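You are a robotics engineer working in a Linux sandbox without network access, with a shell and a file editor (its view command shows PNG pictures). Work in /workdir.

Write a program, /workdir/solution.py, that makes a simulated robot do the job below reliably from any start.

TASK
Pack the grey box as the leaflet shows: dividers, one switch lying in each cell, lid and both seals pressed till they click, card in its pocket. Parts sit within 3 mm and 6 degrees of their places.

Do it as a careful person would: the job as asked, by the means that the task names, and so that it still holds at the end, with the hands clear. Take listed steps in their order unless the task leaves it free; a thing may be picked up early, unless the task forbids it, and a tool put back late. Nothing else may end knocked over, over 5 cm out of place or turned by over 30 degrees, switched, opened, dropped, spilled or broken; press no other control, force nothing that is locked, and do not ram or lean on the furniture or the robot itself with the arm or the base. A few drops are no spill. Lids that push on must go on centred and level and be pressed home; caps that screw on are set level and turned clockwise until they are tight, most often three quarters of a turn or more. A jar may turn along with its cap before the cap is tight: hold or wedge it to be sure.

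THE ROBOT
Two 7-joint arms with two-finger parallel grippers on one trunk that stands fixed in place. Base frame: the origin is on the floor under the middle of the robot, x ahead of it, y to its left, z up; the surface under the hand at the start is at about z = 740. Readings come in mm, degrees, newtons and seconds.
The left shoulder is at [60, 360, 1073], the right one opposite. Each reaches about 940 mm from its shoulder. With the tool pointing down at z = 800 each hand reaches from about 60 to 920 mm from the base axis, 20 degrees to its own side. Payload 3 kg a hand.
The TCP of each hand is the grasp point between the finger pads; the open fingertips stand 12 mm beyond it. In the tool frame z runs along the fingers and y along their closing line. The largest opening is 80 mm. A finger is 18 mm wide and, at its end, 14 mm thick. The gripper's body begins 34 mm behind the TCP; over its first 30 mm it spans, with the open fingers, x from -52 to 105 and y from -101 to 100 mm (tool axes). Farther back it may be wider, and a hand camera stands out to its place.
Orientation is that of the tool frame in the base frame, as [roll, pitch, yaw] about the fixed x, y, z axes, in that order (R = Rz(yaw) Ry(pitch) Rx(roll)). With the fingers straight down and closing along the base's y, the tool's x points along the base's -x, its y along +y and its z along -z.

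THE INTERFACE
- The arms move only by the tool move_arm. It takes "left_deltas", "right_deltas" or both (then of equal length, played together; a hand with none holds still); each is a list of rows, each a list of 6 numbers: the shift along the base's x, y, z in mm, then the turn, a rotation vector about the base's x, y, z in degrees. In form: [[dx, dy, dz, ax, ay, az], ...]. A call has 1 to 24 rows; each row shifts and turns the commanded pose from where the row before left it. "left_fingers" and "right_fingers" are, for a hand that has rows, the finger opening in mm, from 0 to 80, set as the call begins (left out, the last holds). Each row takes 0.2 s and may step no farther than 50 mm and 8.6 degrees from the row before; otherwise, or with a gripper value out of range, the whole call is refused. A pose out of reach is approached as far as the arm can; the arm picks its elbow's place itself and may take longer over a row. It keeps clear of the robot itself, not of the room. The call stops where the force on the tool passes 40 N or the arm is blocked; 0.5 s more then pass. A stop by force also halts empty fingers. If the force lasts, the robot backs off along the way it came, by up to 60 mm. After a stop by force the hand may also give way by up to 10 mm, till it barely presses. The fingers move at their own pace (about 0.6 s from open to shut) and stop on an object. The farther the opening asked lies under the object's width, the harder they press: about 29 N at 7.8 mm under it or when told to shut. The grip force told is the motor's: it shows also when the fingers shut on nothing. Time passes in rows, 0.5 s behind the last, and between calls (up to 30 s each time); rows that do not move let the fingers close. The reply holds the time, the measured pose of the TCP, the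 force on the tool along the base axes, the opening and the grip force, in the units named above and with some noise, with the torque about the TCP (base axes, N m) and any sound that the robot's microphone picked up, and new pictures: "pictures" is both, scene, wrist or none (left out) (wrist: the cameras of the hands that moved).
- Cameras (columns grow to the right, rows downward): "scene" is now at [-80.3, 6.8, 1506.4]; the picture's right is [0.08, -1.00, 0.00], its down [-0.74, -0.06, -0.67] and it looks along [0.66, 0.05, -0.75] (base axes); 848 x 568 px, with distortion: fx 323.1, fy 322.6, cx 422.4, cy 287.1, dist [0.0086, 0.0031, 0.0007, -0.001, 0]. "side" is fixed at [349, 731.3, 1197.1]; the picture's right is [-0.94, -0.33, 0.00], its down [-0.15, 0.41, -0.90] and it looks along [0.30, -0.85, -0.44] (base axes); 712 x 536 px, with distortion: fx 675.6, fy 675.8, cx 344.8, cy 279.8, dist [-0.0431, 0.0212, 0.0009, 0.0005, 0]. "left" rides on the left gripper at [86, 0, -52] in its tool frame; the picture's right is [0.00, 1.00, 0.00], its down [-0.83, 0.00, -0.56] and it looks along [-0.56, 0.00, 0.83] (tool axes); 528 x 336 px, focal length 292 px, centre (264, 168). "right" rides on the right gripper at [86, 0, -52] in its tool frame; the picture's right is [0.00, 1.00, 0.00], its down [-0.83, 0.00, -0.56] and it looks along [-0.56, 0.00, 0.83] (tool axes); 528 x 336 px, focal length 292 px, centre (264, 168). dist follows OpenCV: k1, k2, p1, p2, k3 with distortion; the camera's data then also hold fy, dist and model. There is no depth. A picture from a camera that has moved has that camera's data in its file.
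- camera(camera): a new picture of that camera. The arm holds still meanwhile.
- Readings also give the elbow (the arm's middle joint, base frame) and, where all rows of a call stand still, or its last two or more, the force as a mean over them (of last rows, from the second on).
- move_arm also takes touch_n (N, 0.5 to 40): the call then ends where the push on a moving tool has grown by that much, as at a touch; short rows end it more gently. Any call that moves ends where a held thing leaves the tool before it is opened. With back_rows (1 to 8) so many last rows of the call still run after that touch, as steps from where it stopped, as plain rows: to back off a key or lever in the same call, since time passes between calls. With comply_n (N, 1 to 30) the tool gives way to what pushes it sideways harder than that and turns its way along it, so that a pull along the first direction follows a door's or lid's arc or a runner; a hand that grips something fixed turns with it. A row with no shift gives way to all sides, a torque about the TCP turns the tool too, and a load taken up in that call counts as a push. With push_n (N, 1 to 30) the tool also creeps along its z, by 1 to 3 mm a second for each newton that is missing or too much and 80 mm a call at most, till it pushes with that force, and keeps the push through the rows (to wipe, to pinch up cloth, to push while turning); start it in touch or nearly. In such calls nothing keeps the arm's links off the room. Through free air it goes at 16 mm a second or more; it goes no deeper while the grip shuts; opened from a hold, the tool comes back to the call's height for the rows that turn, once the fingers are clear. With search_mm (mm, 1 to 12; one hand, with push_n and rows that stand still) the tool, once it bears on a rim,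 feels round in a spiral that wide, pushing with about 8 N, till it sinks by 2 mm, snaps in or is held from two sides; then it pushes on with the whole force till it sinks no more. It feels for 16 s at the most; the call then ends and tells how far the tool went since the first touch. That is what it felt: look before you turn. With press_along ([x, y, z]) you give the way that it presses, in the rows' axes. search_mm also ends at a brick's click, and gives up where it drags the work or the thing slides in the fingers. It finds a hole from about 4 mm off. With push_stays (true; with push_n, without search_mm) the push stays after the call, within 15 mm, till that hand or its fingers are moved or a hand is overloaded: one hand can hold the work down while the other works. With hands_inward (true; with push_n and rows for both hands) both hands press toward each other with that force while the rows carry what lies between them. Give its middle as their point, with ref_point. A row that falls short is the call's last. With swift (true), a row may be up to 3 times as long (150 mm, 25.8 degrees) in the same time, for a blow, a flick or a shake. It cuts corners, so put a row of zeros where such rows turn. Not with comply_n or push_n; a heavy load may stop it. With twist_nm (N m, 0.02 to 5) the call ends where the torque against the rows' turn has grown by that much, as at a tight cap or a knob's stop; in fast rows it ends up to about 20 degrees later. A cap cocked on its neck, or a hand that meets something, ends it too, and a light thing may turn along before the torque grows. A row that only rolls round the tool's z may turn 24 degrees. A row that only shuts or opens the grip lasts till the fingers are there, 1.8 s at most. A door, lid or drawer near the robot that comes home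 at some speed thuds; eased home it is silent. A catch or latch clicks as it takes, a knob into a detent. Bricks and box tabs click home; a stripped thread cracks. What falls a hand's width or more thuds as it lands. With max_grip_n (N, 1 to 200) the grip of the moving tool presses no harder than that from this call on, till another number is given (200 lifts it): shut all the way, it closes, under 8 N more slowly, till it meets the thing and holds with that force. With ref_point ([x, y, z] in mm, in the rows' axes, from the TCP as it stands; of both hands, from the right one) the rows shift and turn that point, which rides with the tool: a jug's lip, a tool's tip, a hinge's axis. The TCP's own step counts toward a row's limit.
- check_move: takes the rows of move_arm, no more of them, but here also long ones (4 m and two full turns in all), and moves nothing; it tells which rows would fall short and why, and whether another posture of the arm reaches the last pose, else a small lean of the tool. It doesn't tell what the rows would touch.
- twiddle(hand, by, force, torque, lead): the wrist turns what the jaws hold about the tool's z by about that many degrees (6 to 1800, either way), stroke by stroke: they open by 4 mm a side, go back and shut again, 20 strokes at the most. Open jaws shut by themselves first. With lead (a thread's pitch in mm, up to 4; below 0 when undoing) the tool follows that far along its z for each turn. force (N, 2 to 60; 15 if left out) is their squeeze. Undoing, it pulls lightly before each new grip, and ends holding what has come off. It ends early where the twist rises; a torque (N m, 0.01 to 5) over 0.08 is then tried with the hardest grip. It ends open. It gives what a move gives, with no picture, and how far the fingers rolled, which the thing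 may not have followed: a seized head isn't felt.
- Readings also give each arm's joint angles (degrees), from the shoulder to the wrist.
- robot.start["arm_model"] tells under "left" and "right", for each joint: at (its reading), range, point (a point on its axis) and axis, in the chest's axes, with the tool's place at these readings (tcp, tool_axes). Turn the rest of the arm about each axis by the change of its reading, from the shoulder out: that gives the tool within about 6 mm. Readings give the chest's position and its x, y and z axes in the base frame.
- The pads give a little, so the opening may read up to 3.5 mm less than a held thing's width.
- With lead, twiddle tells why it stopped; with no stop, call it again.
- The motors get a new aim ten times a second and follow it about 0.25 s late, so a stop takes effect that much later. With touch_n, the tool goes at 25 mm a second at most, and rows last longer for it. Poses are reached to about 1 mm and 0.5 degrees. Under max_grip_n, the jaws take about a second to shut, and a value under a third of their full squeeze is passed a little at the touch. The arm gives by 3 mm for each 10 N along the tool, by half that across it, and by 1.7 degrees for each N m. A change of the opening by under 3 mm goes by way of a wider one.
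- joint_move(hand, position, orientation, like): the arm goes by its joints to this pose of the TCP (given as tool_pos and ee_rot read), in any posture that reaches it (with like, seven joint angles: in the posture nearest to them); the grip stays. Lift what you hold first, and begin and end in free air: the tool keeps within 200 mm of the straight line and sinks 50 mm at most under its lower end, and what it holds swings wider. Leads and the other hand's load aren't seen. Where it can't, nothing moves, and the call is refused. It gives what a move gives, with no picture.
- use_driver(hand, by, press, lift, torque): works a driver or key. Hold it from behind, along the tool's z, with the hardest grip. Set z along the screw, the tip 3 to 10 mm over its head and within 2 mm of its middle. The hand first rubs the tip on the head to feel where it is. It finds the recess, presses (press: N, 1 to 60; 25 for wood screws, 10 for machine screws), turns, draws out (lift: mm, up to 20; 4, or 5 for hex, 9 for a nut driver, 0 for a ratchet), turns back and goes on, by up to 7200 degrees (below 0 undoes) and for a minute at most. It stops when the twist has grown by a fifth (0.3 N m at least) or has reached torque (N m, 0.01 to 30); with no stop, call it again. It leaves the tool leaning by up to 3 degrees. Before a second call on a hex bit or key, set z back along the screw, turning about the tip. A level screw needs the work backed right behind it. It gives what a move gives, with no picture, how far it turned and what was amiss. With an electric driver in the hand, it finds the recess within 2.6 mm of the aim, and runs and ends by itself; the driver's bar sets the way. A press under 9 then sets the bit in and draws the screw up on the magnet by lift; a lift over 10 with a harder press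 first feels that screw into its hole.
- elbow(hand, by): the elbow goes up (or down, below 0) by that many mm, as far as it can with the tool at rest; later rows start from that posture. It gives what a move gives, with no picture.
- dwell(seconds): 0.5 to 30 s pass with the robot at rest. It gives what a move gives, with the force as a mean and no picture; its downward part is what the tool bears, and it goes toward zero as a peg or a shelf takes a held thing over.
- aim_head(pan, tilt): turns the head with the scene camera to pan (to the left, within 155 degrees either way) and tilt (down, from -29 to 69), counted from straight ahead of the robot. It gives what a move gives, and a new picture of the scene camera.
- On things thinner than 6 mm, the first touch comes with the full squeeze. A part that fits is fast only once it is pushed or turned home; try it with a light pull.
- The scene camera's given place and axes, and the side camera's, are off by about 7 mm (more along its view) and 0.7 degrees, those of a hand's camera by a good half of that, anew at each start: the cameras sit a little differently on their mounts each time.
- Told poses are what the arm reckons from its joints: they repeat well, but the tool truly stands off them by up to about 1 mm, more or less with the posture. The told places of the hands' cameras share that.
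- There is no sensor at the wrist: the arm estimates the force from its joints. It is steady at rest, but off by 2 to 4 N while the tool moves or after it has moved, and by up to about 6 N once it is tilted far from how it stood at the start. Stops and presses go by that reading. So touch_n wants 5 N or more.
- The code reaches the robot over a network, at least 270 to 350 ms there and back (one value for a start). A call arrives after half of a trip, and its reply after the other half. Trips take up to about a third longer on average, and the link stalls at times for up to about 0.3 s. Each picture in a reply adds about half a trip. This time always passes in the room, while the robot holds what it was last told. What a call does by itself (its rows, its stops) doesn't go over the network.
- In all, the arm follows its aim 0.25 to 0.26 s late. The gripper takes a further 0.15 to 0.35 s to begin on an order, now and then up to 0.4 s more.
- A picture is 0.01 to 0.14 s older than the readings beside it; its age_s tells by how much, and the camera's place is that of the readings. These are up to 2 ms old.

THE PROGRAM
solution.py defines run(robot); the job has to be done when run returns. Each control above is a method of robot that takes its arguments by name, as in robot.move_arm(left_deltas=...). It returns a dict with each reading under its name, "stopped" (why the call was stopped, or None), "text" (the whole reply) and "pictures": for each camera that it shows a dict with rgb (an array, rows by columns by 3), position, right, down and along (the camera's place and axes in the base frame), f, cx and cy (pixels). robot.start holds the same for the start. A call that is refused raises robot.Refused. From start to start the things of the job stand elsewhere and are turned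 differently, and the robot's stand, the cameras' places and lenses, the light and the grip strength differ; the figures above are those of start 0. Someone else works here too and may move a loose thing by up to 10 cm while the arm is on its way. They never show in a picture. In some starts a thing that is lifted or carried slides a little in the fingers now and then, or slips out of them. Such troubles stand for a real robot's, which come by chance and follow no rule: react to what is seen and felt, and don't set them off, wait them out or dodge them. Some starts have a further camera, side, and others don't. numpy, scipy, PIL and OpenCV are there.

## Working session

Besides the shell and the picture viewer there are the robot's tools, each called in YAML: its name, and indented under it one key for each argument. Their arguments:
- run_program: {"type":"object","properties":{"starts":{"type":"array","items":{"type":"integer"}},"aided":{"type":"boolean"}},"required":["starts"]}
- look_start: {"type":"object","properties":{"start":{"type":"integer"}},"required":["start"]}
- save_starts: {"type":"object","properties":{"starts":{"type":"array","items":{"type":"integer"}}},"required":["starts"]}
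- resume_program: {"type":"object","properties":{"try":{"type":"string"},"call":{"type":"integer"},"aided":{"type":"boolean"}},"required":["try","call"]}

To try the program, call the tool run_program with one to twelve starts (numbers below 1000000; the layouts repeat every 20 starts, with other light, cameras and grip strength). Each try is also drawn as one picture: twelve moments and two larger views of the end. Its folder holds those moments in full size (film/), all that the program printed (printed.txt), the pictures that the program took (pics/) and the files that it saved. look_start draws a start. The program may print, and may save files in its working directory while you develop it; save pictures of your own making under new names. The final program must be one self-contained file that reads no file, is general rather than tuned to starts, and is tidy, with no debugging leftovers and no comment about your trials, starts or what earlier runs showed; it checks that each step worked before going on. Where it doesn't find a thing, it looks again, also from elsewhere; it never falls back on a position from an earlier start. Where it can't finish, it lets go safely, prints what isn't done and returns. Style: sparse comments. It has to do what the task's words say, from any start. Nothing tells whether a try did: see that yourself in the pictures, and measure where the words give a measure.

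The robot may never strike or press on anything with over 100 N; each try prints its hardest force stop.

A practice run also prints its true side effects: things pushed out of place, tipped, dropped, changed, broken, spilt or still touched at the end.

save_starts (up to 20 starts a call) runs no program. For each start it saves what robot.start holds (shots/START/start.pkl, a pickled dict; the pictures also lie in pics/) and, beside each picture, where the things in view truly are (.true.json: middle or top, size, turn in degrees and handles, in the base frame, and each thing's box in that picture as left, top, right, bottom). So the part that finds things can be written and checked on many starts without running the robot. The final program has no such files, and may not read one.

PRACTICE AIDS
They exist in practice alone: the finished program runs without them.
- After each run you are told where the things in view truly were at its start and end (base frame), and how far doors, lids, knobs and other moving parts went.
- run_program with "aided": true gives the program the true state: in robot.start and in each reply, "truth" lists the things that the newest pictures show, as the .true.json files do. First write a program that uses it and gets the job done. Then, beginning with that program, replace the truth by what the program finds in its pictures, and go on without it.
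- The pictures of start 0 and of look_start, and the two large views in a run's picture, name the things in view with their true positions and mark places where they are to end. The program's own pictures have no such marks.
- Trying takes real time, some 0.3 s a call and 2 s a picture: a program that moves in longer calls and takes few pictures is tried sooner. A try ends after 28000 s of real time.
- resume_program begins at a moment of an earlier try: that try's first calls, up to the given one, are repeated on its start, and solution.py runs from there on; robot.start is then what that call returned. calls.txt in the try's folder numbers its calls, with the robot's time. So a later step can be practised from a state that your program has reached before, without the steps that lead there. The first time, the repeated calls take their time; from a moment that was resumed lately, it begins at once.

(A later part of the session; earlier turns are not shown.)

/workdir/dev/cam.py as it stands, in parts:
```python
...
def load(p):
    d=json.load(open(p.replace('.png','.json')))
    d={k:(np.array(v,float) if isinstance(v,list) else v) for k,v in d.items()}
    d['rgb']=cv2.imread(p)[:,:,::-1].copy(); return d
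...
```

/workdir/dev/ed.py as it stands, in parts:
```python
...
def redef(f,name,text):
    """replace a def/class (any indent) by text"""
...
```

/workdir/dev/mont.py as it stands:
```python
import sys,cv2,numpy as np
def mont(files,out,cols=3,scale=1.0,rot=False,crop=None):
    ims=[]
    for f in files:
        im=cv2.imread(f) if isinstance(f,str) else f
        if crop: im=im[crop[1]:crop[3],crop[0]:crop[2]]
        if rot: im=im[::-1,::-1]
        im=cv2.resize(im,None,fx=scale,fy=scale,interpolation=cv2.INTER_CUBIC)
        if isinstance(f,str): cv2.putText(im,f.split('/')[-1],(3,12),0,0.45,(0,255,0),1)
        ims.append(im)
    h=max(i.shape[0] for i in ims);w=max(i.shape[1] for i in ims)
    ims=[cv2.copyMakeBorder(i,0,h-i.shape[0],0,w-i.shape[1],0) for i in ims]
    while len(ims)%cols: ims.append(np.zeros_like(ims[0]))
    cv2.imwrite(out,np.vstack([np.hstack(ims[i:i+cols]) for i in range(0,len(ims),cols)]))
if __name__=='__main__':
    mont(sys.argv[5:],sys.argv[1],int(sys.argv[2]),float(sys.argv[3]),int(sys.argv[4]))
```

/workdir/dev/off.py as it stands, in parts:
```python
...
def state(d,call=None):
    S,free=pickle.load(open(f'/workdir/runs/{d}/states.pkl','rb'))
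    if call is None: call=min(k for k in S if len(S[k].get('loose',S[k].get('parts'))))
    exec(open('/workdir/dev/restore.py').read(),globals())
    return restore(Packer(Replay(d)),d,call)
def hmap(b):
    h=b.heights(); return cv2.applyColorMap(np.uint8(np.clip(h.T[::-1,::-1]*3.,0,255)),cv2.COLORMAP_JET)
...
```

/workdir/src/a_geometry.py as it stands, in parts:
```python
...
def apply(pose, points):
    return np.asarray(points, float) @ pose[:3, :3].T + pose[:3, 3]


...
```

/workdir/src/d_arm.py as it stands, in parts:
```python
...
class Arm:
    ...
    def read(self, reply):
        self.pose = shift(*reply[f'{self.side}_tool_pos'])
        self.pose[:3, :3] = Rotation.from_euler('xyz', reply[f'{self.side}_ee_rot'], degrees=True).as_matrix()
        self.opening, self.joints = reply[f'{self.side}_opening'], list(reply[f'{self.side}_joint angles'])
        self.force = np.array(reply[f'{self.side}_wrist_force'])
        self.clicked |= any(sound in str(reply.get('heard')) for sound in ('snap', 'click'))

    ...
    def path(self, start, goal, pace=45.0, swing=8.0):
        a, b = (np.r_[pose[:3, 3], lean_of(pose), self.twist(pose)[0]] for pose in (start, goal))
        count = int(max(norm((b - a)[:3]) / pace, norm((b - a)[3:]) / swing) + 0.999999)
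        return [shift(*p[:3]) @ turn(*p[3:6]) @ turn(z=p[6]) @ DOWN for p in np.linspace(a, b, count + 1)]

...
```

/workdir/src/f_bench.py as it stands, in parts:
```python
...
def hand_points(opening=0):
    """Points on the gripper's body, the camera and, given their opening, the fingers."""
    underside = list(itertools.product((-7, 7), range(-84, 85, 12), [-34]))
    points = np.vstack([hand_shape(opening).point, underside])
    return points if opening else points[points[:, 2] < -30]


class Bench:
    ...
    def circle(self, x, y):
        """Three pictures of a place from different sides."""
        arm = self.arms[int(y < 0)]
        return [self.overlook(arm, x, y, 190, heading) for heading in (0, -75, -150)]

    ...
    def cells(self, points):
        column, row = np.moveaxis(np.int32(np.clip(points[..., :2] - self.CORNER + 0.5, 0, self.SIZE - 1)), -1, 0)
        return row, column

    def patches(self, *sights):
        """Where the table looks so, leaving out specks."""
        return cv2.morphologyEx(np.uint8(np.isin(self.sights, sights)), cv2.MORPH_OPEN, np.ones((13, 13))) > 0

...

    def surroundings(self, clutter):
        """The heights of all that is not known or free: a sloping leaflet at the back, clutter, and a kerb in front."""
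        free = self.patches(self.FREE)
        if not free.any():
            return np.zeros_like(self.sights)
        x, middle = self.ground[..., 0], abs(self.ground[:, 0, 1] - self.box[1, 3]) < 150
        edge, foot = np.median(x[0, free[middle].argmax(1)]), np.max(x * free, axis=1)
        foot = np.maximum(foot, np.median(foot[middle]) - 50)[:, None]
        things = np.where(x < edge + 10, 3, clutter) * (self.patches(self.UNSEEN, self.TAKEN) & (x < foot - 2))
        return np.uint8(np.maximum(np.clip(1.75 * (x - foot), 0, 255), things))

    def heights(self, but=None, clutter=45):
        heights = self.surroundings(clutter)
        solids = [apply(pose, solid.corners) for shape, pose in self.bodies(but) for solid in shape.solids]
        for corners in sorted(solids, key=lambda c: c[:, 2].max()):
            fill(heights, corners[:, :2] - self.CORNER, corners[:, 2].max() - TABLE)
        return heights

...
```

View /workdir/pics/a.png

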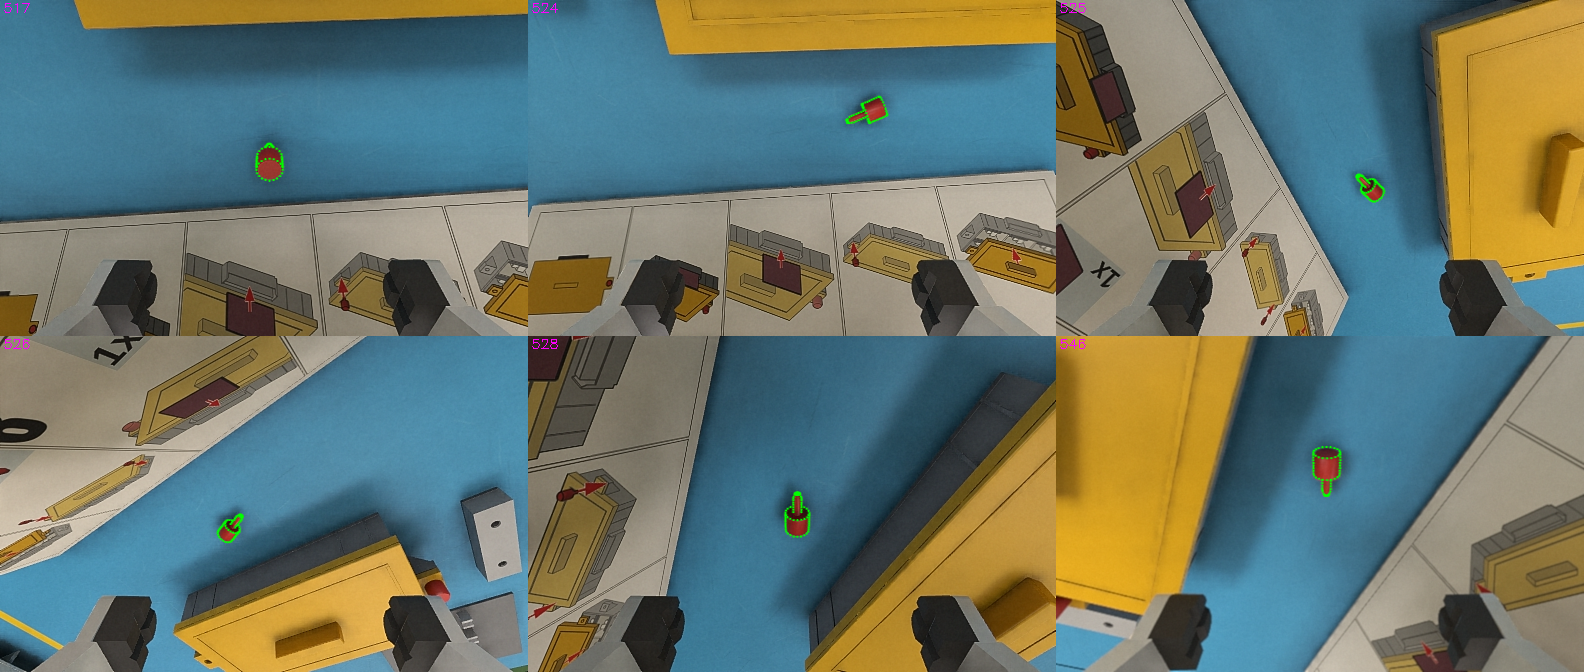

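```bash
cd /workdir/dev; cat off.py k2.py; cat > q1.py <<'E'
from off import *
import pickle
L=pickle.load(open('/workdir/runs/054_start55/log.pkl','rb'))[0]
for t in L[0][2]['truth']: print(t['name'],t['centre'],t.get('size'),t.get('yaw'),t.get('tilt'),t.get('foot_top_z'))
for i in (529,530,537,538,548,549): print(i,{k:v for k,v in L[i][2].items() if k not in('truth','pictures','text') and ('force' in k or 'torque' in k or 'tool_pos' in k or 'ee_rot' in k or 'stop' in k)})
E
python3 q1.py | cut -c1-600
```

```text
import sys,glob,pickle,json,time; sys.path.insert(0,'/workdir/dev')
for f in sorted(glob.glob('/workdir/src/*.py')): exec(compile(open(f).read(),f,'exec'))
from mont import mont
np.set_printoptions(precision=2,suppress=True,linewidth=200)
def truth(s): return json.load(open(f'/workdir/shots/{s%20}/pics/000_scene.true.json'))['things']
def tpose(s,name):
    return [shift(*t['centre'][:2],t['foot_top_z'][0])@turn(z=t['yaw'])@shift(0,6*('grey' in name)) for t in truth(s) if name in t['name']]
class R: pass
def loadrun(d):
    LOG,FITS=pickle.load(open(f'/workdir/runs/{d}/log.pkl','rb'))
    r=R(); r.start=LOG[0][2]; arms={s:Arm(r,s) for s in('left','right')}; views={}
    class Lazy(dict):
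        def __missing__(self,i):
            o=LOG[i][2]; s=[k for k in o['pictures'] if k in arms][0]; p=o['pictures'][s]; arms[s].read(o)
            rgb=cv2.imdecode(p['rgb'],1); v=View(arms[s],{**p,'rgb':rgb}); v.rgb=rgb; v.call=i; self[i]=v; return v
    idx=[i for i,(n,k,o) in enumerate(LOG) if i and o['pictures']]
    return LOG,FITS,arms,Lazy(),idx
def draw(v,objs,k=1,crop=None,txt=''):
    im=cv2.resize(v.rgb[:,:,::-1],None,fx=k,fy=k,interpolation=cv2.INTER_CUBIC)
    for sh,T in objs:
        idx=sh.edges_from(apply(inv(T),v.eye));P=apply(T,sh.point[idx])
        for u in (v.project(P)+.5)*k-.5:
            if abs(u).max()<5000: cv2.circle(im,(int(round(u[0]*4)),int(round(u[1]*4))),2,(0,255,0),-1,cv2.LINE_AA,2)
    if crop: im=im[crop[1]*k:crop[3]*k,crop[0]*k:crop[2]*k].copy()
    cv2.putText(im,f'{v.call} {txt}',(3,12),0,0.45,(255,0,255),1)
    return im
def note(*a,fit=None): print(*[f'{x:.2f}' if isinstance(x,float) else x for x in a])
class End(BaseException): pass
class Replay:
    class Refused(Exception): pass
    def __init__(s,d,upto=10**9):
        s.LOG=pickle.load(open(f'/workdir/runs/{d}/log.pkl','rb'))[0]; s.i=0; s.upto=min(upto,len(s.LOG)-1); s.start=s.dec(0); global RP; RP=s; s.views={}
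    def dec(s,i):
        o=dict(s.LOG[i][2]); o['pictures']={k:{**p,'rgb':cv2.imdecode(p['rgb'],1)} for k,p in o['pictures'].items()}; return o
    def __getattr__(s,name):
        def call(**kw):
            if s.i<s.upto and name=='check_move' and s.LOG[s.i+1][0]!=name: return {}
            s.i+=1
            while s.i<=s.upto and s.LOG[s.i][0]=='check_move'!=name: s.i+=1
            if s.i>s.upto or s.LOG[s.i][0]!=name: raise End()
            return s.dec(s.i)
        return call
RP=None
_vinit=View.__init__
def _vi(self,arm,picture):
    _vinit(self,arm,picture); self.rgb=picture['rgb']
    if RP: self.call=RP.i; RP.views[RP.i]=self
View.__init__=_vi
def replay(d,upto=10**9,quiet=True):
    global note
    n=note
    if quiet: note=lambda *a,**k:None
    r=Replay(d,upto); P=Packer(r)
    try: P.work()
    except End: pass
    except Exception as e: print('replay ended',repr(e))
    note=n
    return P,r.views
def state(d,call=None):
    S,free=pickle.load(open(f'/workdir/runs/{d}/states.pkl','rb'))
    if call is None: call=min(k for k in S if len(S[k].get('loose',S[k].get('parts'))))
    exec(open('/workdir/dev/restore.py').read(),globals())
    return restore(Packer(Replay(d)),d,call)
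def hmap(b):
    h=b.heights(); return cv2.applyColorMap(np.uint8(np.clip(h.T[::-1,::-1]*3.,0,255)),cv2.COLORMAP_JET)
class Loose(Replay):
    """only pictures are replayed in order"""
    def __getattr__(s,name):
        def call(**kw):
            if name=='check_move': return {}
            if kw.get('pictures'):
                s.i+=1
                while not s.LOG[s.i][2]['pictures']: s.i+=1
            return {**s.dec(s.i),'stopped':None}
        return call
from off import *
for a in sys.argv[1:]:
    d,c=a.split(':'); c=int(c); P=state(d,c); t=time.process_time(); pl=P.choose(); L=inv(P.bench.box)@pl.part.pose
    print(a,pl.kind.name,six_of(L).round())
    for p in itertools.islice(pl.plans(),2): print('  ',p.move.how,round(p.cost,1),p.arm.side,p.hold.width,p.hold.room,round(p.hold.cost,1),lean_of(pl.part.pose@p.hold.grasp).round(),pl.crowding(apply(pl.part.pose@p.hold.grasp,hand_points(p.hold.width+p.hold.room))),(step_between(pl.part.pose,p.move.goal) if p.move.how=='drag' else six_of(p.move.goal)).round(),round(time.process_time()-t,1))
grey returnable box [609.0, -39.0, 760.0] [236.0, 128.0, 40.0] -88.0 0 [740.0, 780.0]
short divider [469.0, -148.0, 759.0] [109.0, 3.0, 32.0] -90.0 0 [743.0, 775.0]
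short divider [435.0, -148.0, 759.0] [109.0, 3.0, 32.0] -90.0 0 [743.0, 775.0]
long divider [503.0, -148.0, 759.0] [189.0, 3.0, 32.0] -90.0 0 [743.0, 775.0]
finished switch [595.0, 221.0, 751.0] [49.0, 43.0, 22.0] 19.0 0 [740.0, 762.0]
finished switch [887.0, 222.0, 751.0] [49.0, 43.0, 22.0] -24.0 0 [740.0, 762.0]
finished switch [634.0, 128.0, 751.0] [49.0, 43.0, 22.0] -20.0 0 [740.0, 762.0]
finished switch [722.0, -3.0, 751.0] [49.0, 43.0, 22.0] 69.0 0 [740.0, 762.0]
finished switch [761.0, 249.0, 751.0] [49.0, 43.0, 22.0] 74.0 0 [740.0, 762.0]
finished switch [716.0, 134.0, 751.0] [49.0, 43.0, 22.0] 19.0 0 [740.0, 762.0]
pink kanban card [400.0, -148.0, 768.0] [72.0, 2.0, 50.0] -90.0 3 [743.0, 793.0]
yellow box lid [451.0, 100.0, 753.0] [236.0, 122.0, 26.0] -87.0 0 [740.0, 766.0]
red push seal [746.0, -78.0, 752.0] [14.0, 14.0, 25.0] -49.0 0 [740.0, 765.0]
red push seal [649.0, -260.0, 752.0] [14.0, 14.0, 25.0] -176.0 0 [740.0, 765.0]
white glide track [638.0, 323.0, 759.0] [56.0, 190.0, 38.0] -90.0 0 [740.0, 778.0]
grey pipe rail [636.0, 400.0, 760.0] [210.0, 28.0, 28.0] 0.0 0 [746.0, 774.0]
529 {'stopped': None, 'left_tool_pos': [499.4, 559.3, 1010.6], 'left_ee_rot': [180.0, 0.0, 179.9], 'left_wrist_force': [1.1, 0.4, -0.5], 'left_mean force': [0.98, 0.3, -0.52], 'left_wrist_torque': [-0.02, 0.25, 0.03], 'left_grip_force': 0.1, 'right_tool_pos': [728.6, -41.3, 799.5], 'right_ee_rot': [-179.6, -0.5, -63.7], 'right_wrist_force': [1.0, 1.6, -0.7], 'right_mean force': [0.52, 1.36, -1.25], 'right_wrist_torque': [-0.29, 0.08, -0.03], 'right_grip_force': 0.0}
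530 {'stopped': "stopped in row 6 (right hand): the force on the tool changed by as much as was asked; the commanded pose now lies on the row's line, as far along as the tool got", 'left_tool_pos': [499.4, 559.4, 1010.5], 'left_ee_rot': [180.0, 0.0, 179.9], 'left_wrist_force': [1.3, 0.0, 0.1], 'left_wrist_torque': [-0.14, 0.08, 0.08], 'left_grip_force': 0.1, 'right_tool_pos': [728.5, -41.3, 772.9], 'right_ee_rot': [-179.6, -0.5, -63.7], 'right_wrist_force': [0.4, 1.0, -1.4], 'right_wrist_torque': [-0.3, 0.11, -0.05], 'right_grip_force': 0.1, 'stopped in row 6 (right hand)': "the force on the t
537 {'stopped': None, 'left_tool_pos': [499.4, 559.4, 1010.6], 'left_ee_rot': [180.0, 0.0, 179.9], 'left_wrist_force': [0.4, -2.0, -0.7], 'left_mean force': [0.51, -2.01, -0.78], 'left_wrist_torque': [0.12, 0.16, 0.11], 'left_grip_force': 0.1, 'right_tool_pos': [729.5, -41.3, 800.0], 'right_ee_rot': [-179.9, -0.5, -63.8], 'right_wrist_force': [1.4, 1.7, -1.4], 'right_mean force': [1.15, 1.54, -1.37], 'right_wrist_torque': [-0.13, 0.31, -0.1], 'right_grip_force': 0.0}
538 {'stopped': "stopped in row 6 (right hand): the force on the tool changed by as much as was asked; the commanded pose now lies on the row's line, as far along as the tool got", 'left_tool_pos': [499.3, 559.3, 1010.6], 'left_ee_rot': [180.0, 0.0, 179.9], 'left_wrist_force': [0.5, -1.5, -1.0], 'left_wrist_torque': [0.1, 0.21, 0.08], 'left_grip_force': 0.0, 'right_tool_pos': [729.7, -41.7, 773.2], 'right_ee_rot': [-179.3, -0.4, -63.9], 'right_wrist_force': [-1.6, -0.5, -0.4], 'right_wrist_torque': [0.0, -0.12, -0.05], 'right_grip_force': 0.0, 'stopped in row 6 (right hand)': "the force on the
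548 {'stopped': None, 'left_tool_pos': [726.1, -42.6, 770.8], 'left_ee_rot': [-179.8, 0.8, 116.1], 'left_wrist_force': [1.5, 0.3, -0.6], 'left_wrist_torque': [-0.03, 0.33, 0.23], 'left_grip_force': 0.1, 'right_tool_pos': [500.5, -559.2, 1009.7], 'right_ee_rot': [-179.7, 0.5, -179.6], 'right_wrist_force': [0.0, 0.3, -0.4], 'right_wrist_torque': [-0.14, 0.17, -0.09], 'right_grip_force': 0.0}
549 {'stopped': "stopped in row 3 (left hand): the force on the tool changed by as much as was asked; the commanded pose now lies on the row's line, as far along as the tool got", 'left_tool_pos': [727.9, -42.6, 768.8], 'left_ee_rot': [179.8, 1.1, 116.4], 'left_wrist_force': [0.2, -0.2, -1.4], 'left_wrist_torque': [-0.03, 0.1, 0.18], 'left_grip_force': 0.2, 'right_tool_pos': [500.4, -559.3, 1009.7], 'right_ee_rot': [-179.8, 0.5, -179.6], 'right_wrist_force': [0.5, 1.8, 0.3], 'right_wrist_torque': [-0.2, 0.22, -0.05], 'right_grip_force': 0.0, 'stopped in row 3 (left hand)': "the force on the to
```

```bash
cd /workdir/dev; cat > q2.py <<'E'
from off import *
P=state('054_start55',527); b=P.bench
h=b.heights(P.part); im=cv2.applyColorMap(np.uint8(np.clip(h*3.,0,255)),cv2.COLORMAP_JET)
L=pickle.load(open('/workdir/runs/054_start55/log.pkl','rb'))[0]
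a=P.arms[1]; a.read(L[530][2])
pts=apply(a.pose,hand_points(14))
for p in pts:
    if p[2]<830: cv2.circle(im,tuple(int(c) for c in p[:2]-b.CORNER),1,(255,255,255),-1)
free=b.patches(b.FREE); foot=np.max(b.ground[...,0]*free,axis=1)
print([(y,int(foot[y+620])) for y in range(-300,301,30)])
d=h[b.cells(pts)]+740-pts[:,2]; print(pts[d.argmax()],d.max())
im=im.transpose(1,0,2)[::-1,::-1][100:800,250:950]
s=cv2.imread('/workdir/runs/054_start55/film/08_1280s.png'); s=cv2.resize(s,None,fx=700/s.shape[0],fy=700/s.shape[0])
cv2.imwrite('/workdir/pics/a.png',np.hstack([im,s]))
E
python3 q2.py
```

```text
[(-300, 813), (-270, 809), (-240, 807), (-210, 804), (-180, 802), (-150, 799), (-120, 1099), (-90, 1099), (-60, 1099), (-30, 1099), (0, 1099), (30, 1099), (60, 1099), (90, 1099), (120, 1099), (150, 1099), (180, 1099), (210, 1099), (240, 1099), (270, 1099), (300, 1099)]Traceback (most recent call last):
  File "/workdir/dev/q2.py", line 11, in <module>
    d=h[b.cells(pts)]+740-pts[:,2]; print(pts[d.argmax()],d.max())
      ~~~~~~~~~~~~~~~^~~~
OverflowError: Python integer 740 out of bounds for uint8
```

```bash
cd /workdir/dev; sed -i 's/+740-/+740.-/' q2.py; cat >> q2.py <<'E'
sg=cv2.applyColorMap(np.uint8(b.sights*80),cv2.COLORMAP_VIRIDIS).transpose(1,0,2)[::-1,::-1]
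h=cv2.applyColorMap(np.uint8(np.clip(h*3.,0,255)),cv2.COLORMAP_JET).transpose(1,0,2)[::-1,::-1]
R=lambda s:cv2.resize(s,(int(s.shape[1]*450/s.shape[0]),450))
cv2.imwrite('/workdir/pics/a.png',np.hstack([R(sg),R(h),R(s)]))
E
python3 q2.py | tail -1; cat restore.py; cat logger.py
```

```text
[706.65 -42.39 762.18] -22.183264934605404


def restore(P, d, call):
    S, free = pickle.load(open(f'/workdir/runs/{d}/states.pkl', 'rb')); s = S[call]; b = P.bench
    if f'\n{call} TROUBLE a part slipped' in open(f'/workdir/runs/{d}/notes.txt').read(): s = {**S[call - 1], 'arms': s['arms']}; slipped = True
    else: slipped = False
    b.box = s['box']; b.rack = s.get('rack')
    b.sights = cv2.imdecode(free, 0) if free.shape != (620, 500) else cv2.resize(np.uint8(free), (1000, 1240), interpolation=cv2.INTER_NEAREST)
    for a, t in zip(P.arms, s['arms']): a.mount, a.table, a.aim = t
    def part(k, slot, v):
        p = Part(globals()[k], None); vars(p).update(v); p.slot = None if slot is None else LEAFLET[slot]; return p
    if 'parts' not in s:
        s['parts'] = [(k, None, v) for k, v in s['loose']] + [(k, [i for i, l in enumerate(LEAFLET) if norm(l.places[0][:3, 3] - v['place'][:3, 3]) < 1][0], v) for k, v in s['packed']]
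        if s['shell'] == 'CLOSED_BOX': s['parts'].append(('BOX_LID', 9, dict(place=LEAFLET[9].places[0], pose=b.box @ LEAFLET[9].places[0])))
    b.parts = [part(*x) for x in s['parts']]
    for a, i in zip(P.arms, s['loads']): a.load = None if i is None else b.parts[i]
    if s.get('part') is not None: P.part, P.slot = b.parts[s['part']], LEAFLET[s['slot']]
    for a in P.arms:
        if slipped and a.load: a.load.pose = a.aim @ inv(a.load.grasp); a.load = None
    b.survey = lambda: None
    return P
def _run(robot): experiment(restore(Packer(robot), *RESUME))


# ---- development only
import pickle, time, traceback
np.set_printoptions(precision=2, suppress=True, linewidth=220)
MAXCALLS = 900; LOG = []; FITS = []; NOTES = []
def note(*a, fit=None):
    NOTES.append(f'{len(LOG) - 1} ' + ' '.join(f'{x:.2f}' if isinstance(x, (float, np.floating)) else str(x) for x in a))
    if fit is not None:
        name = [k for k, v in globals().items() if v is fit.shape] or ['BOX'] * (a[0] == 'box')
        for view, _ in fit.sights: FITS.append((view.call, name[0] if name else None, fit.pose, view.arm.mount, NOTES[-1]))
_vinit = View.__init__
def _vi(self, arm, picture):
    _vinit(self, arm, picture); self.call = len(LOG) - 1
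View.__init__ = _vi
STATES = {}; _P = []
_pinit = Packer.__init__
def _pi(self, robot): _pinit(self, robot); _P.append(self)
Packer.__init__ = _pi
def _name(x): return [k for k, v in globals().items() if v is x and k.isupper()][0]
def _index(L, x): return next((i for i, y in enumerate(L) if y is x), None)
def _snapshot():
    if _P:
        P = _P[0]; b = P.bench
        STATES[len(LOG) - 1] = dict(box=b.box, rack=b.rack, arms=[(a.mount, a.table, a.aim) for a in P.arms], loads=[_index(b.parts, a.load) for a in P.arms], part=_index(b.parts, P.part), slot=_index(LEAFLET, P.slot),
            parts=[(_name(p.kind), _index(LEAFLET, p.slot), {k: v for k, v in vars(p).items() if k not in ('kind', 'shape', 'slot', 'tried')}) for p in b.parts])
class Logged:
    def __init__(self, robot):
        self._r = robot; self.start = robot.start; self.Refused = robot.Refused
        self._keep('start', {}, robot.start)
    def _keep(self, name, kw, out):
        o = dict(out)
        o['pictures'] = {k: {**v, 'rgb': cv2.imencode('.png', v['rgb'])[1]} for k, v in (out.get('pictures') or {}).items()}
        LOG.append((name, kw, o))
        extra = {k: v for k, v in out.items() if (k not in self.start or k == 'heard') and k != 'truth' and 'mean force' not in k and 'joints allow' not in k and 'stopped in' not in k and 'so far' not in k}
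        if name != 'check_move' and (extra or out.get('stopped')): note('   !!', (out.get('stopped') or '').replace('the force on the tool changed by as much as was asked; the commanded pose now lies on the row\'s line, as far along as the tool got', 'touch'), extra or '')
    def __getattr__(self, name):
        def call(**kw):
            _snapshot()
            if len(LOG) > MAXCALLS or len(LOG) - max([int(n.split()[0]) for n in NOTES if 'DONE' in n or 'SABOTAGE' in n] + [0]) > 230: raise _Enough()
            out = getattr(self._r, name)(**kw); self._keep(name, kw, out); return out
        return call
class _Enough(BaseException): pass
_run = _full_run = run
def run(robot):
    t = time.process_time()
    try:
        _run(Logged(robot))
    except _Enough:
        pass
    except Exception:
        print(traceback.format_exc()[-700:])
    finally:
        _snapshot(); pickle.dump((STATES, _P and cv2.imencode('.png', _P[0].bench.sights)[1]), open('states.pkl', 'wb'))
        pickle.dump((LOG, FITS), open('log.pkl', 'wb')); open('notes.txt', 'w').write('\n'.join(NOTES) + '\n')
        print('; '.join(n[:60] for n in NOTES if 'TROUBLE' in n).replace('TROUBLE ', '')[:500])
        print('cpu %.0f s, calls %d' % (time.process_time() - t, len(LOG)))
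```

View /workdir/pics/a.png

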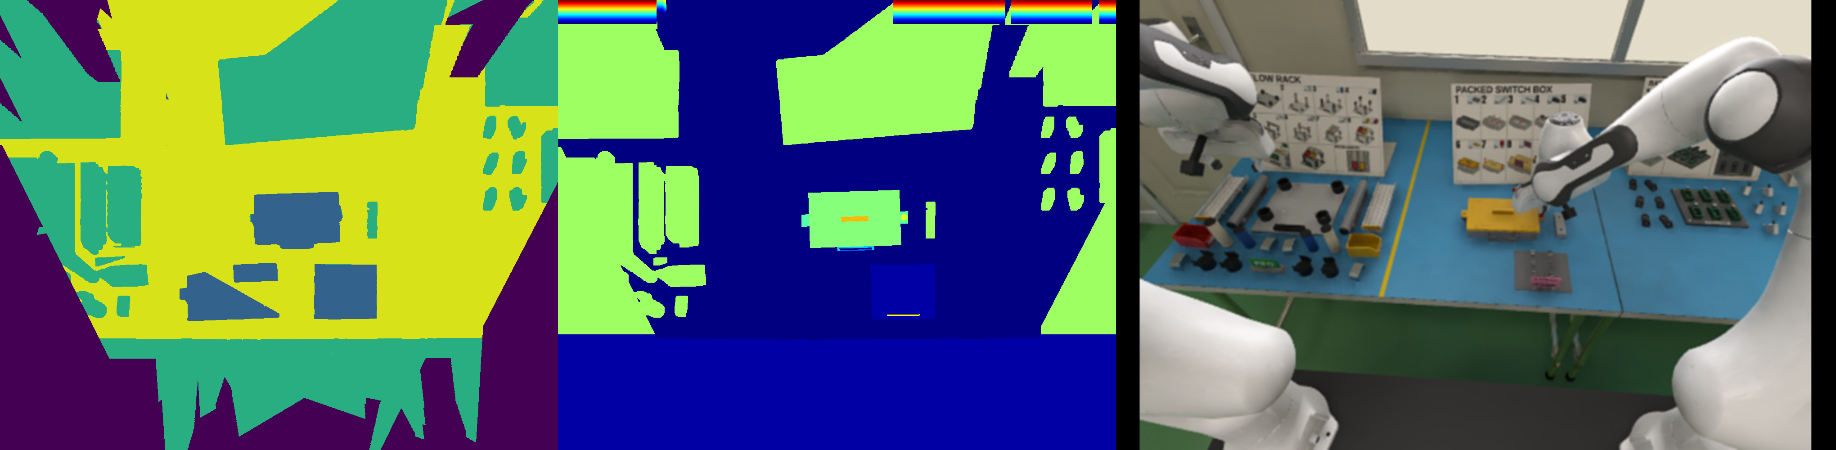

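```bash
cd /workdir/dev; cat ed.py; cat fresh.py surveys.py; cp -r ../src src_054; python3 - <<'E'
from ed import *
redef('f_bench','surroundings','''    def surroundings(self, clutter):
        """The heights of all that is not known or free: clutter, a kerb in front, and leaflets that slope up behind."""
        free, x = self.patches(self.FREE), self.ground[..., 0]
        if not free.any():
            return np.zeros_like(self.sights)
        edge = np.median(x[0, free[abs(self.ground[:, 0, 1] - self.box[1, 3]) < 150].argmax(1)])
        things = np.where(x < edge + 10, 3, clutter) * self.patches(self.UNSEEN, self.TAKEN)
        behind = np.uint8(self.patches(self.TAKEN) & (x > self.box[0, 3] + 80))
        boards = behind & cv2.dilate(cv2.erode(behind, np.ones((251, 101))), np.ones((281, 171)))
        return np.uint8(np.clip(1.75 * boards.cumsum(1), things, 255))
''')
E
cat > q3.py <<'E'
from off import *
import os,re
ims=[]
for n in range(20):
    ds=[d for d in sorted(os.listdir('/workdir/runs')) if int(d.split('start')[1])%20==n and os.path.exists(f'/workdir/runs/{d}/states.pkl')]
    for d in ds[::-1]:
        try: P=state(d); assert P.bench.sights.max()==3; break
        except Exception as e: P=None
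    if P is None: print('none',n); continue
    b=P.bench; t=time.time(); im=hmap(b); print(d,round(time.time()-t,2),end='; ')
    im=cv2.resize(im[:850],None,fx=.28,fy=.28,interpolation=cv2.INTER_AREA); cv2.putText(im,d,(3,225),0,.5,(255,255,255)); ims.append(im)
mont(ims,'/workdir/pics/a.png',5)
E
python3 q3.py
```

```text
import re
def sub(f,a,b):
    p='/workdir/src/'+f; s=open(p).read(); assert s.count(a)==1,(f,a,s.count(a)); open(p,'w').write(s.replace(a,b))
def redef(f,name,text):
    """replace a def/class (any indent) by text"""
    p='/workdir/src/'+f; L=open(p).read().split('\n')
    I=[i for i,l in enumerate(L) if re.match(r'\s*(def|class) '+name+r'\b',l)]; assert len(I)==1,(name,I)
    i=I[0]; ind=len(L[i])-len(L[i].lstrip()); j=i+1
    while j<len(L) and (not L[j].strip() or len(L[j])-len(L[j].lstrip())>ind): j+=1
    while not L[j-1].strip(): j-=1
    new=text.strip('\n').split('\n') if text.strip() else []
    if not new:
        while not L[i-1].strip(): i-=1
    open(p,'w').write('\n'.join(L[:i]+new+L[j:]))
from surveys import *
for s in map(int,sys.argv[1:]):
    try:
        P=surveyed(s,True); print(s,len(P.bench.parts),end='; ',flush=True)
    except BaseException as e: print(s,'ERR',repr(e),end='; ')
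# cache survey states of all layouts -> /tmp/sv/N.pkl
from off import *
import os
RUNS={0:'022_start0',**{i:f'023_start{i}' for i in range(1,9)},**{i:f'026_start{i}' for i in (9,13,15,16)},**{i:f'030_start{i}' for i in (10,11,12,14,17,18,19)}}
def surveyed(s,fresh=False):
    import off
    f=f'/tmp/sv/{s}.pkl'; os.makedirs('/tmp/sv',exist_ok=True); P=Packer(Loose(RUNS[s])); b=P.bench
    kinds=[SHORT_DIVIDER,LONG_DIVIDER,DOOR_SWITCH,BOX_LID,PUSH_SEAL,KANBAN]
    if fresh or not os.path.exists(f):
        n=off.note; off.note=lambda *a,**k:None; b.survey(); off.note=n
        pickle.dump((b.box,b.rack,b.sights,[(kinds.index(p.kind),p.pose) for p in b.parts],[(a.mount,a.table) for a in P.arms]),open(f,'wb'))
    b.box,b.rack,b.sights,parts,arms=pickle.load(open(f,'rb')); b.parts=[Part(kinds[k],p) for k,p in parts]
    for a,t in zip(P.arms,arms): a.mount,a.table=t
    return P
def simulate(P):
    b=P.bench; out=[]
    for _ in range(30):
        if not P.todo(): break
        pl=P.choose(); q=next(pl.plans(),None); p=pl.part
        if q is None: out.append(f'STUCK {p.kind.name} {six_of(p.pose)[[0,1,5]]}'); break
        out.append(f'{p.kind.name[:2]}{q.arm.side[0].upper()}{"*" if q.move.how!="pack" else ""}{q.cost:.0f}')
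        if q.move.how=='pack':
            p.slot,p.place=pl.slot,q.move.goal
        else: p.pose=q.move.goal
    return ' '.join(out)
if __name__=='__main__':
    for s in map(int,sys.argv[1:]): print(s,simulate(surveyed(s)),flush=True)
048_start20 0.02; 048_start21 0.02; 054_start42 0.02; 054_start43 0.02; 054_start44 0.02; 054_start45 0.02; 039_start6 0.02; 046_start7 0.02; 046_start8 0.02; 046_start9 0.02; 046_start10 0.02; 046_start11 0.02; 046_start12 0.02; 046_start13 0.02; 048_start34 0.02; 054_start55 0.02; 054_start56 0.02; 052_start37 0.02; 048_start38 0.02; 048_start39 0.02; Traceback (most recent call last):
  File "<stdin>", line 2, in <module>
  File "/workdir/dev/ed.py", line 6, in redef
    p='/workdir/src/'+f; L=open(p).read().split('\n')
                           ~~~~^^^
FileNotFoundError: [Errno 2] No such file or directory: '/workdir/src/f_bench'
```

```bash
cd /workdir/dev; cp ../pics/a.png ../pics/old.png; python3 - <<'E'
from ed import *
redef('f_bench.py','surroundings','''    def surroundings(self, clutter):
        """The heights of all that is not known or free: clutter, a kerb in front, and leaflets that slope up behind."""
        free, x = self.patches(self.FREE), self.ground[..., 0]
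        if not free.any():
            return np.zeros_like(self.sights)
        edge = np.median(x[0, free[abs(self.ground[:, 0, 1] - self.box[1, 3]) < 150].argmax(1)])
        things = np.where(x < edge + 10, 3, clutter) * self.patches(self.UNSEEN, self.TAKEN)
        behind = np.uint8(self.patches(self.TAKEN) & (x > self.box[0, 3] + 80))
        boards = behind & cv2.dilate(cv2.erode(behind, np.ones((251, 101))), np.ones((281, 171)))
        return np.uint8(np.clip(1.75 * boards.cumsum(1), things, 255))
''')
E
python3 q3.py >/dev/null
```

```text
(no output)
```

View /workdir/pics/old.png

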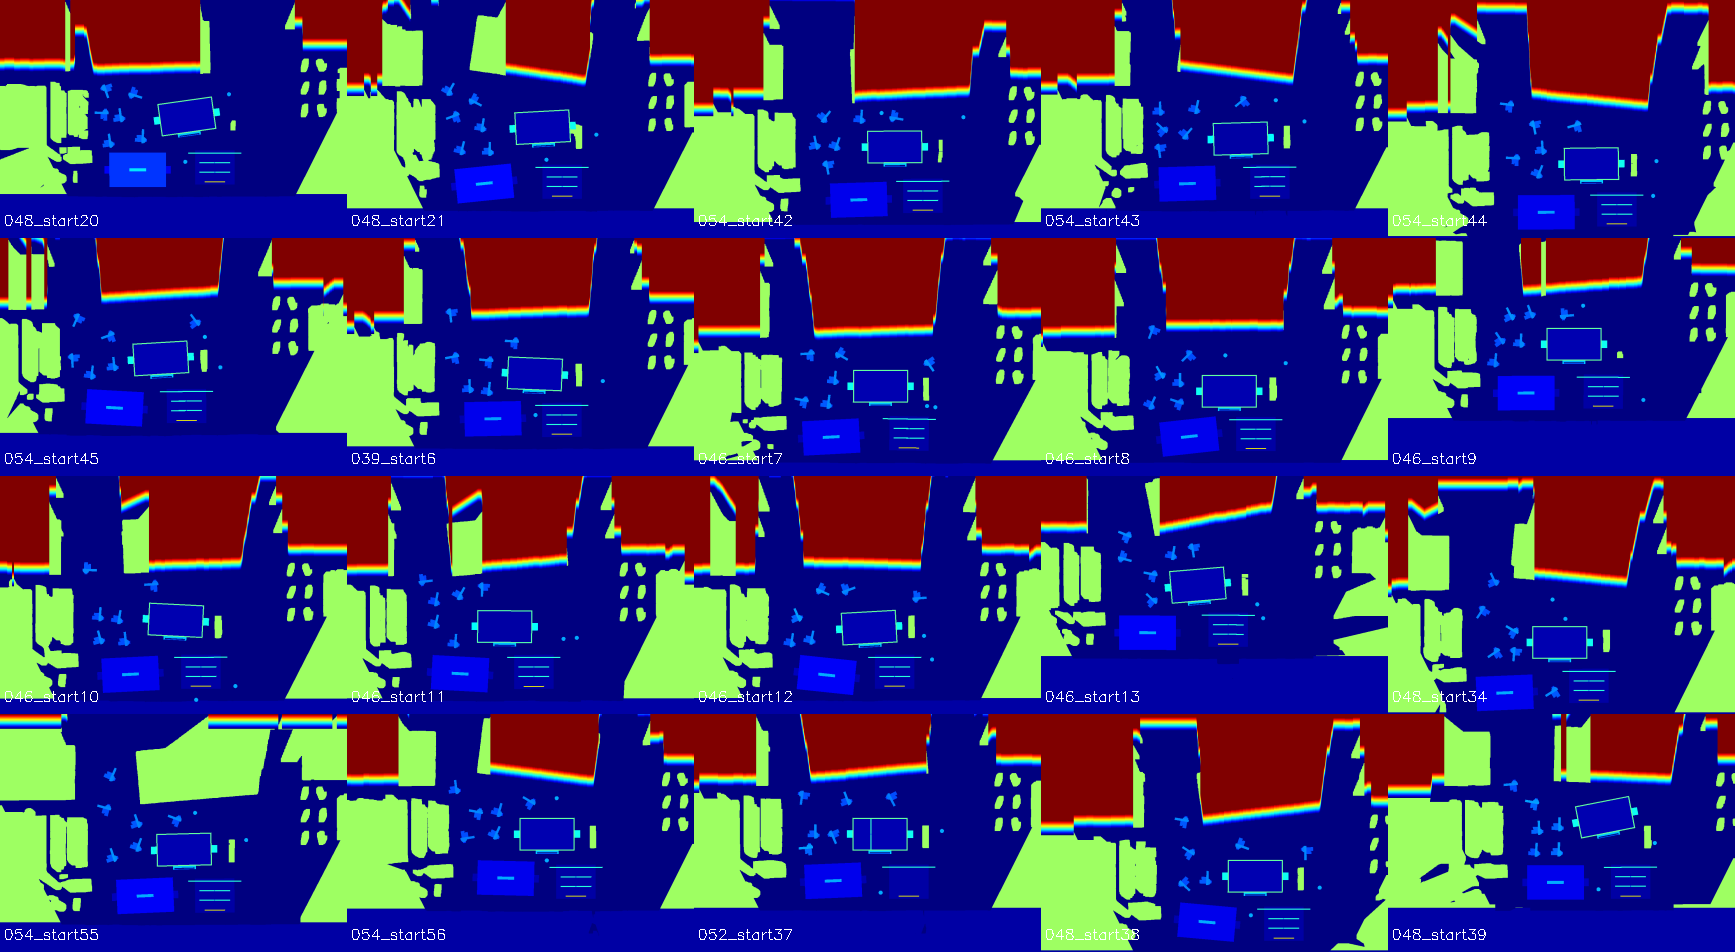

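View /workdir/pics/a.png

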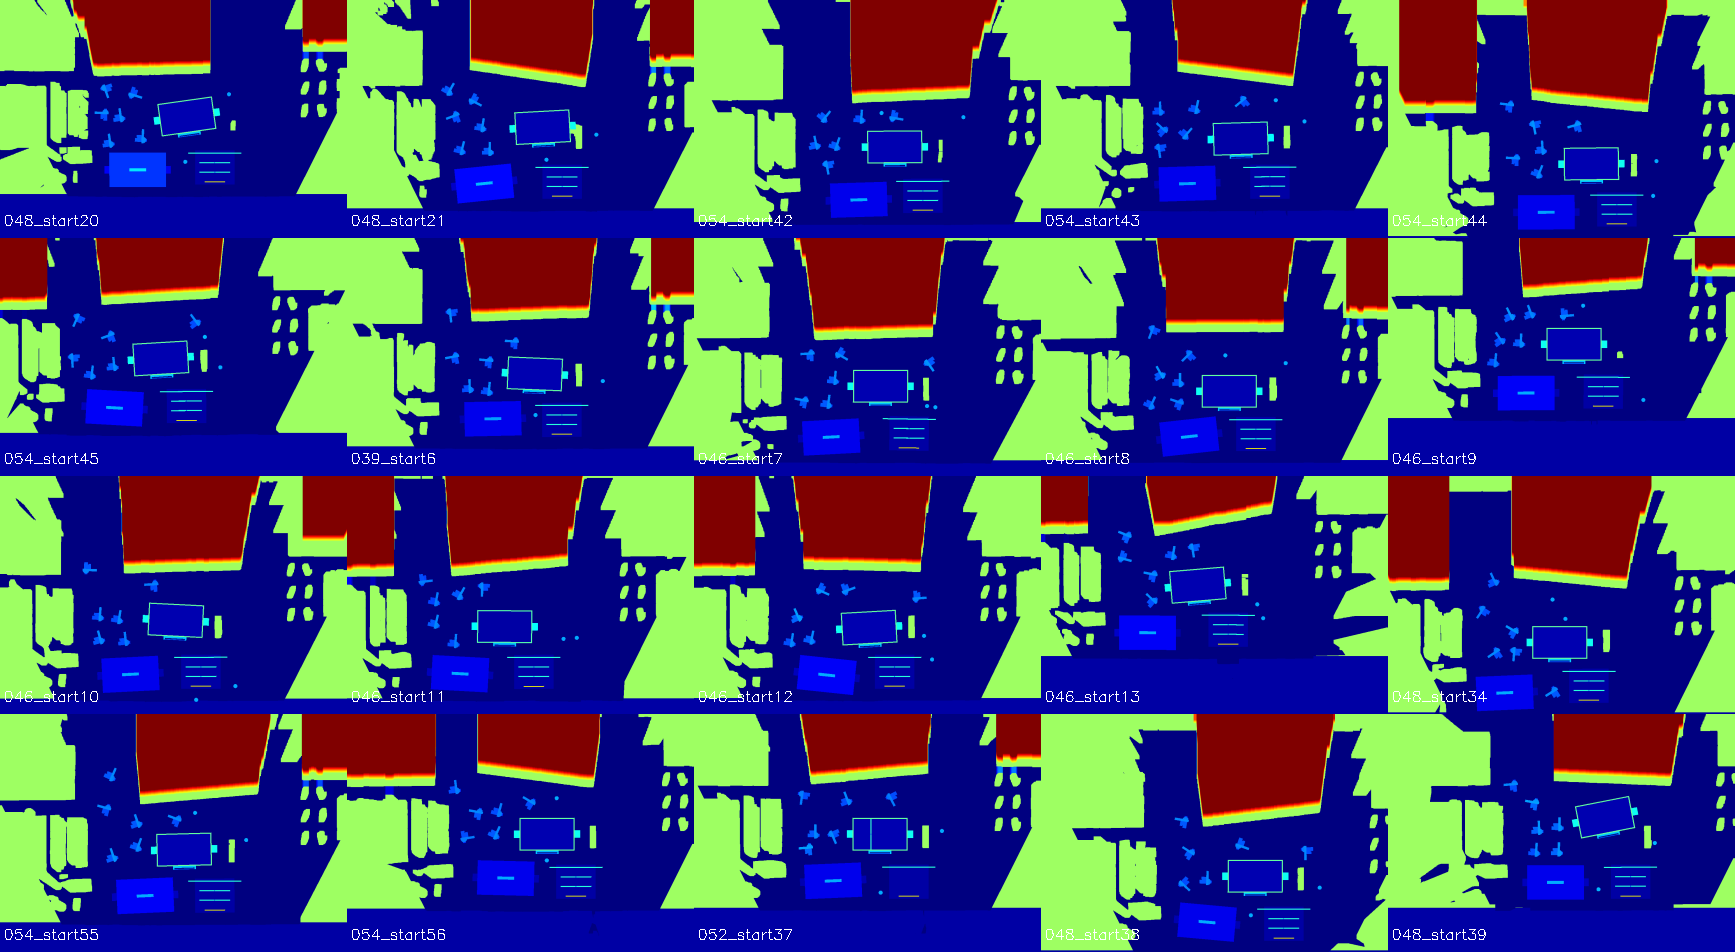

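```bash
cd /workdir/dev; python3 - <<'E'
from ed import *
redef('f_bench.py','surroundings','''    def surroundings(self, clutter):
        """The heights of all that is not known or free: clutter, a kerb in front, and leaflets that slope up behind."""
        free, unknown = self.patches(self.FREE), self.patches(self.UNSEEN, self.TAKEN)
        if not free.any():
            return np.zeros_like(self.sights)
        x, middle = self.ground[..., 0], abs(self.ground[:, 0, 1] - self.box[1, 3]) < 150
        edge = np.median(x[0, free[middle].argmax(1)])
        cores = cv2.erode(np.uint8(unknown & (x > self.box[0, 3] + 140)), np.ones((251, 101)))
        boards = unknown & cv2.dilate(cores, np.ones((281, 181)))
        return np.uint8(np.clip(1.75 * boards.cumsum(1), np.where(x < edge + 10, 3, clutter) * unknown, 255))
''')
E
python3 q3.py >/dev/null; nproc; (python3 fresh.py 0 1 2 3 4 & python3 fresh.py 5 6 7 8 9 & python3 fresh.py 10 11 12 13 14 & python3 fresh.py 15 16 17 18 19; wait); echo; python3 surveys.py $(seq 0 19)
```

```text
2
10 13; 0 13; 15 13; 5 13; 1 13; 11 13; 6 13; 16 13; 12 13; 2 13; 7 13; 17 13; 13 13; 3 13; 8 13; 18 13; 4 13; 14 13; 9 13; 19 13; 
0 shR2 shR3 loR2 swL3 swR5 swL5 swL3 swL4 swL7 liR2 seL2 seR3 caR2
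1 shR2 shR3 loR2 swL2 swR5 swL5 swL2 swL3 swL*10 swL5 liR2 seR2 seR2 caR2
2 shR2 shL3 loR2 swL2 swL2 swR*10 swR4 swL2 swL2 swL3 liR2 seR2 seR2 caL2
3 shR2 shR3 loR2 swL2 swL3 swR5 swL2 swL3 swL3 liL2 seR2 seR2 caL2
4 shL2 shL3 loL2 swL2 swL2 swL3 swL4 swL5 swR5 liR2 seR2 seR4 caL2
5 shL2 shR3 loL2 swL2 swL2 swL5 swR*14 swL2 swL*8 swL2 swL*9 swL2 liL2 seR2 seR6 caR2
6 shR2 shR3 loR2 swL2 swL2 swL7 swL5 swL8 swL*9 swL2 liL2 seR2 seR2 caR2
7 shR2 shL3 loR2 swL2 swL2 swL3 swL3 swL5 swR5 liL2 seR2 seR3 caL2
8 shR2 shL3 loR2 swL2 swL2 swL2 swL4 swL7 swR9 liL2 seR2 seR2 caL2
9 shR3 shR3 loR3 swL6 swL*21 swR5 swR*26 swR6 swL3 swL4 swL11 liR3 seR2 seR12 caR2
10 shR2 shR3 loR2 swL2 swL2 swL2 swL2 swL3 swL*8 swL2 liL2 seL2 seL2 caL2
11 shL2 shR3 loL2 swL2 swL2 swL2 swL2 swL2 swL4 liR2 seR2 seL2 caL2
12 shR2 shR3 loR2 swL2 swL2 swL2 swL2 swL4 swR5 liL2 seR2 seR2 caL2
13 shL2 shL3 loL2 swL2 swL4 swL*18 swL10 swL3 swL4 swL9 liL2 seR3 seL4 caR2
14 shR2 shL3 loR2 swL2 swL2 swL3 swL*6 swL2 swL*8 swL2 swL*7 swL2 liR2 seR2 seL2 caL2
15 shR2 shR3 loR2 swL2 swL2 swL4 swL3 swR*9 swL2 swL*21 swL2 liL2 seR2 seR3 caR2
16 shR2 shR3 loR2 swL4 swL8 swR12 swL4 swL4 swL11 liR2 seR2 seR5 caR2
17 shR2 shR3 loR2 swL3 swL5 swR8 swL5 swL5 swL9 liR2 seL2 seR2 caR2
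18 shL2 shL3 loL2 swL2 swL2 swR5 swL3 swL3 swL4 liR2 seR2 seR2 caL2
19 shR2 shR3 loR2 swR4 swR4 swR7 swR7 swL12 swL*19 swR4 liR2 seR2 seR6 caR2
```

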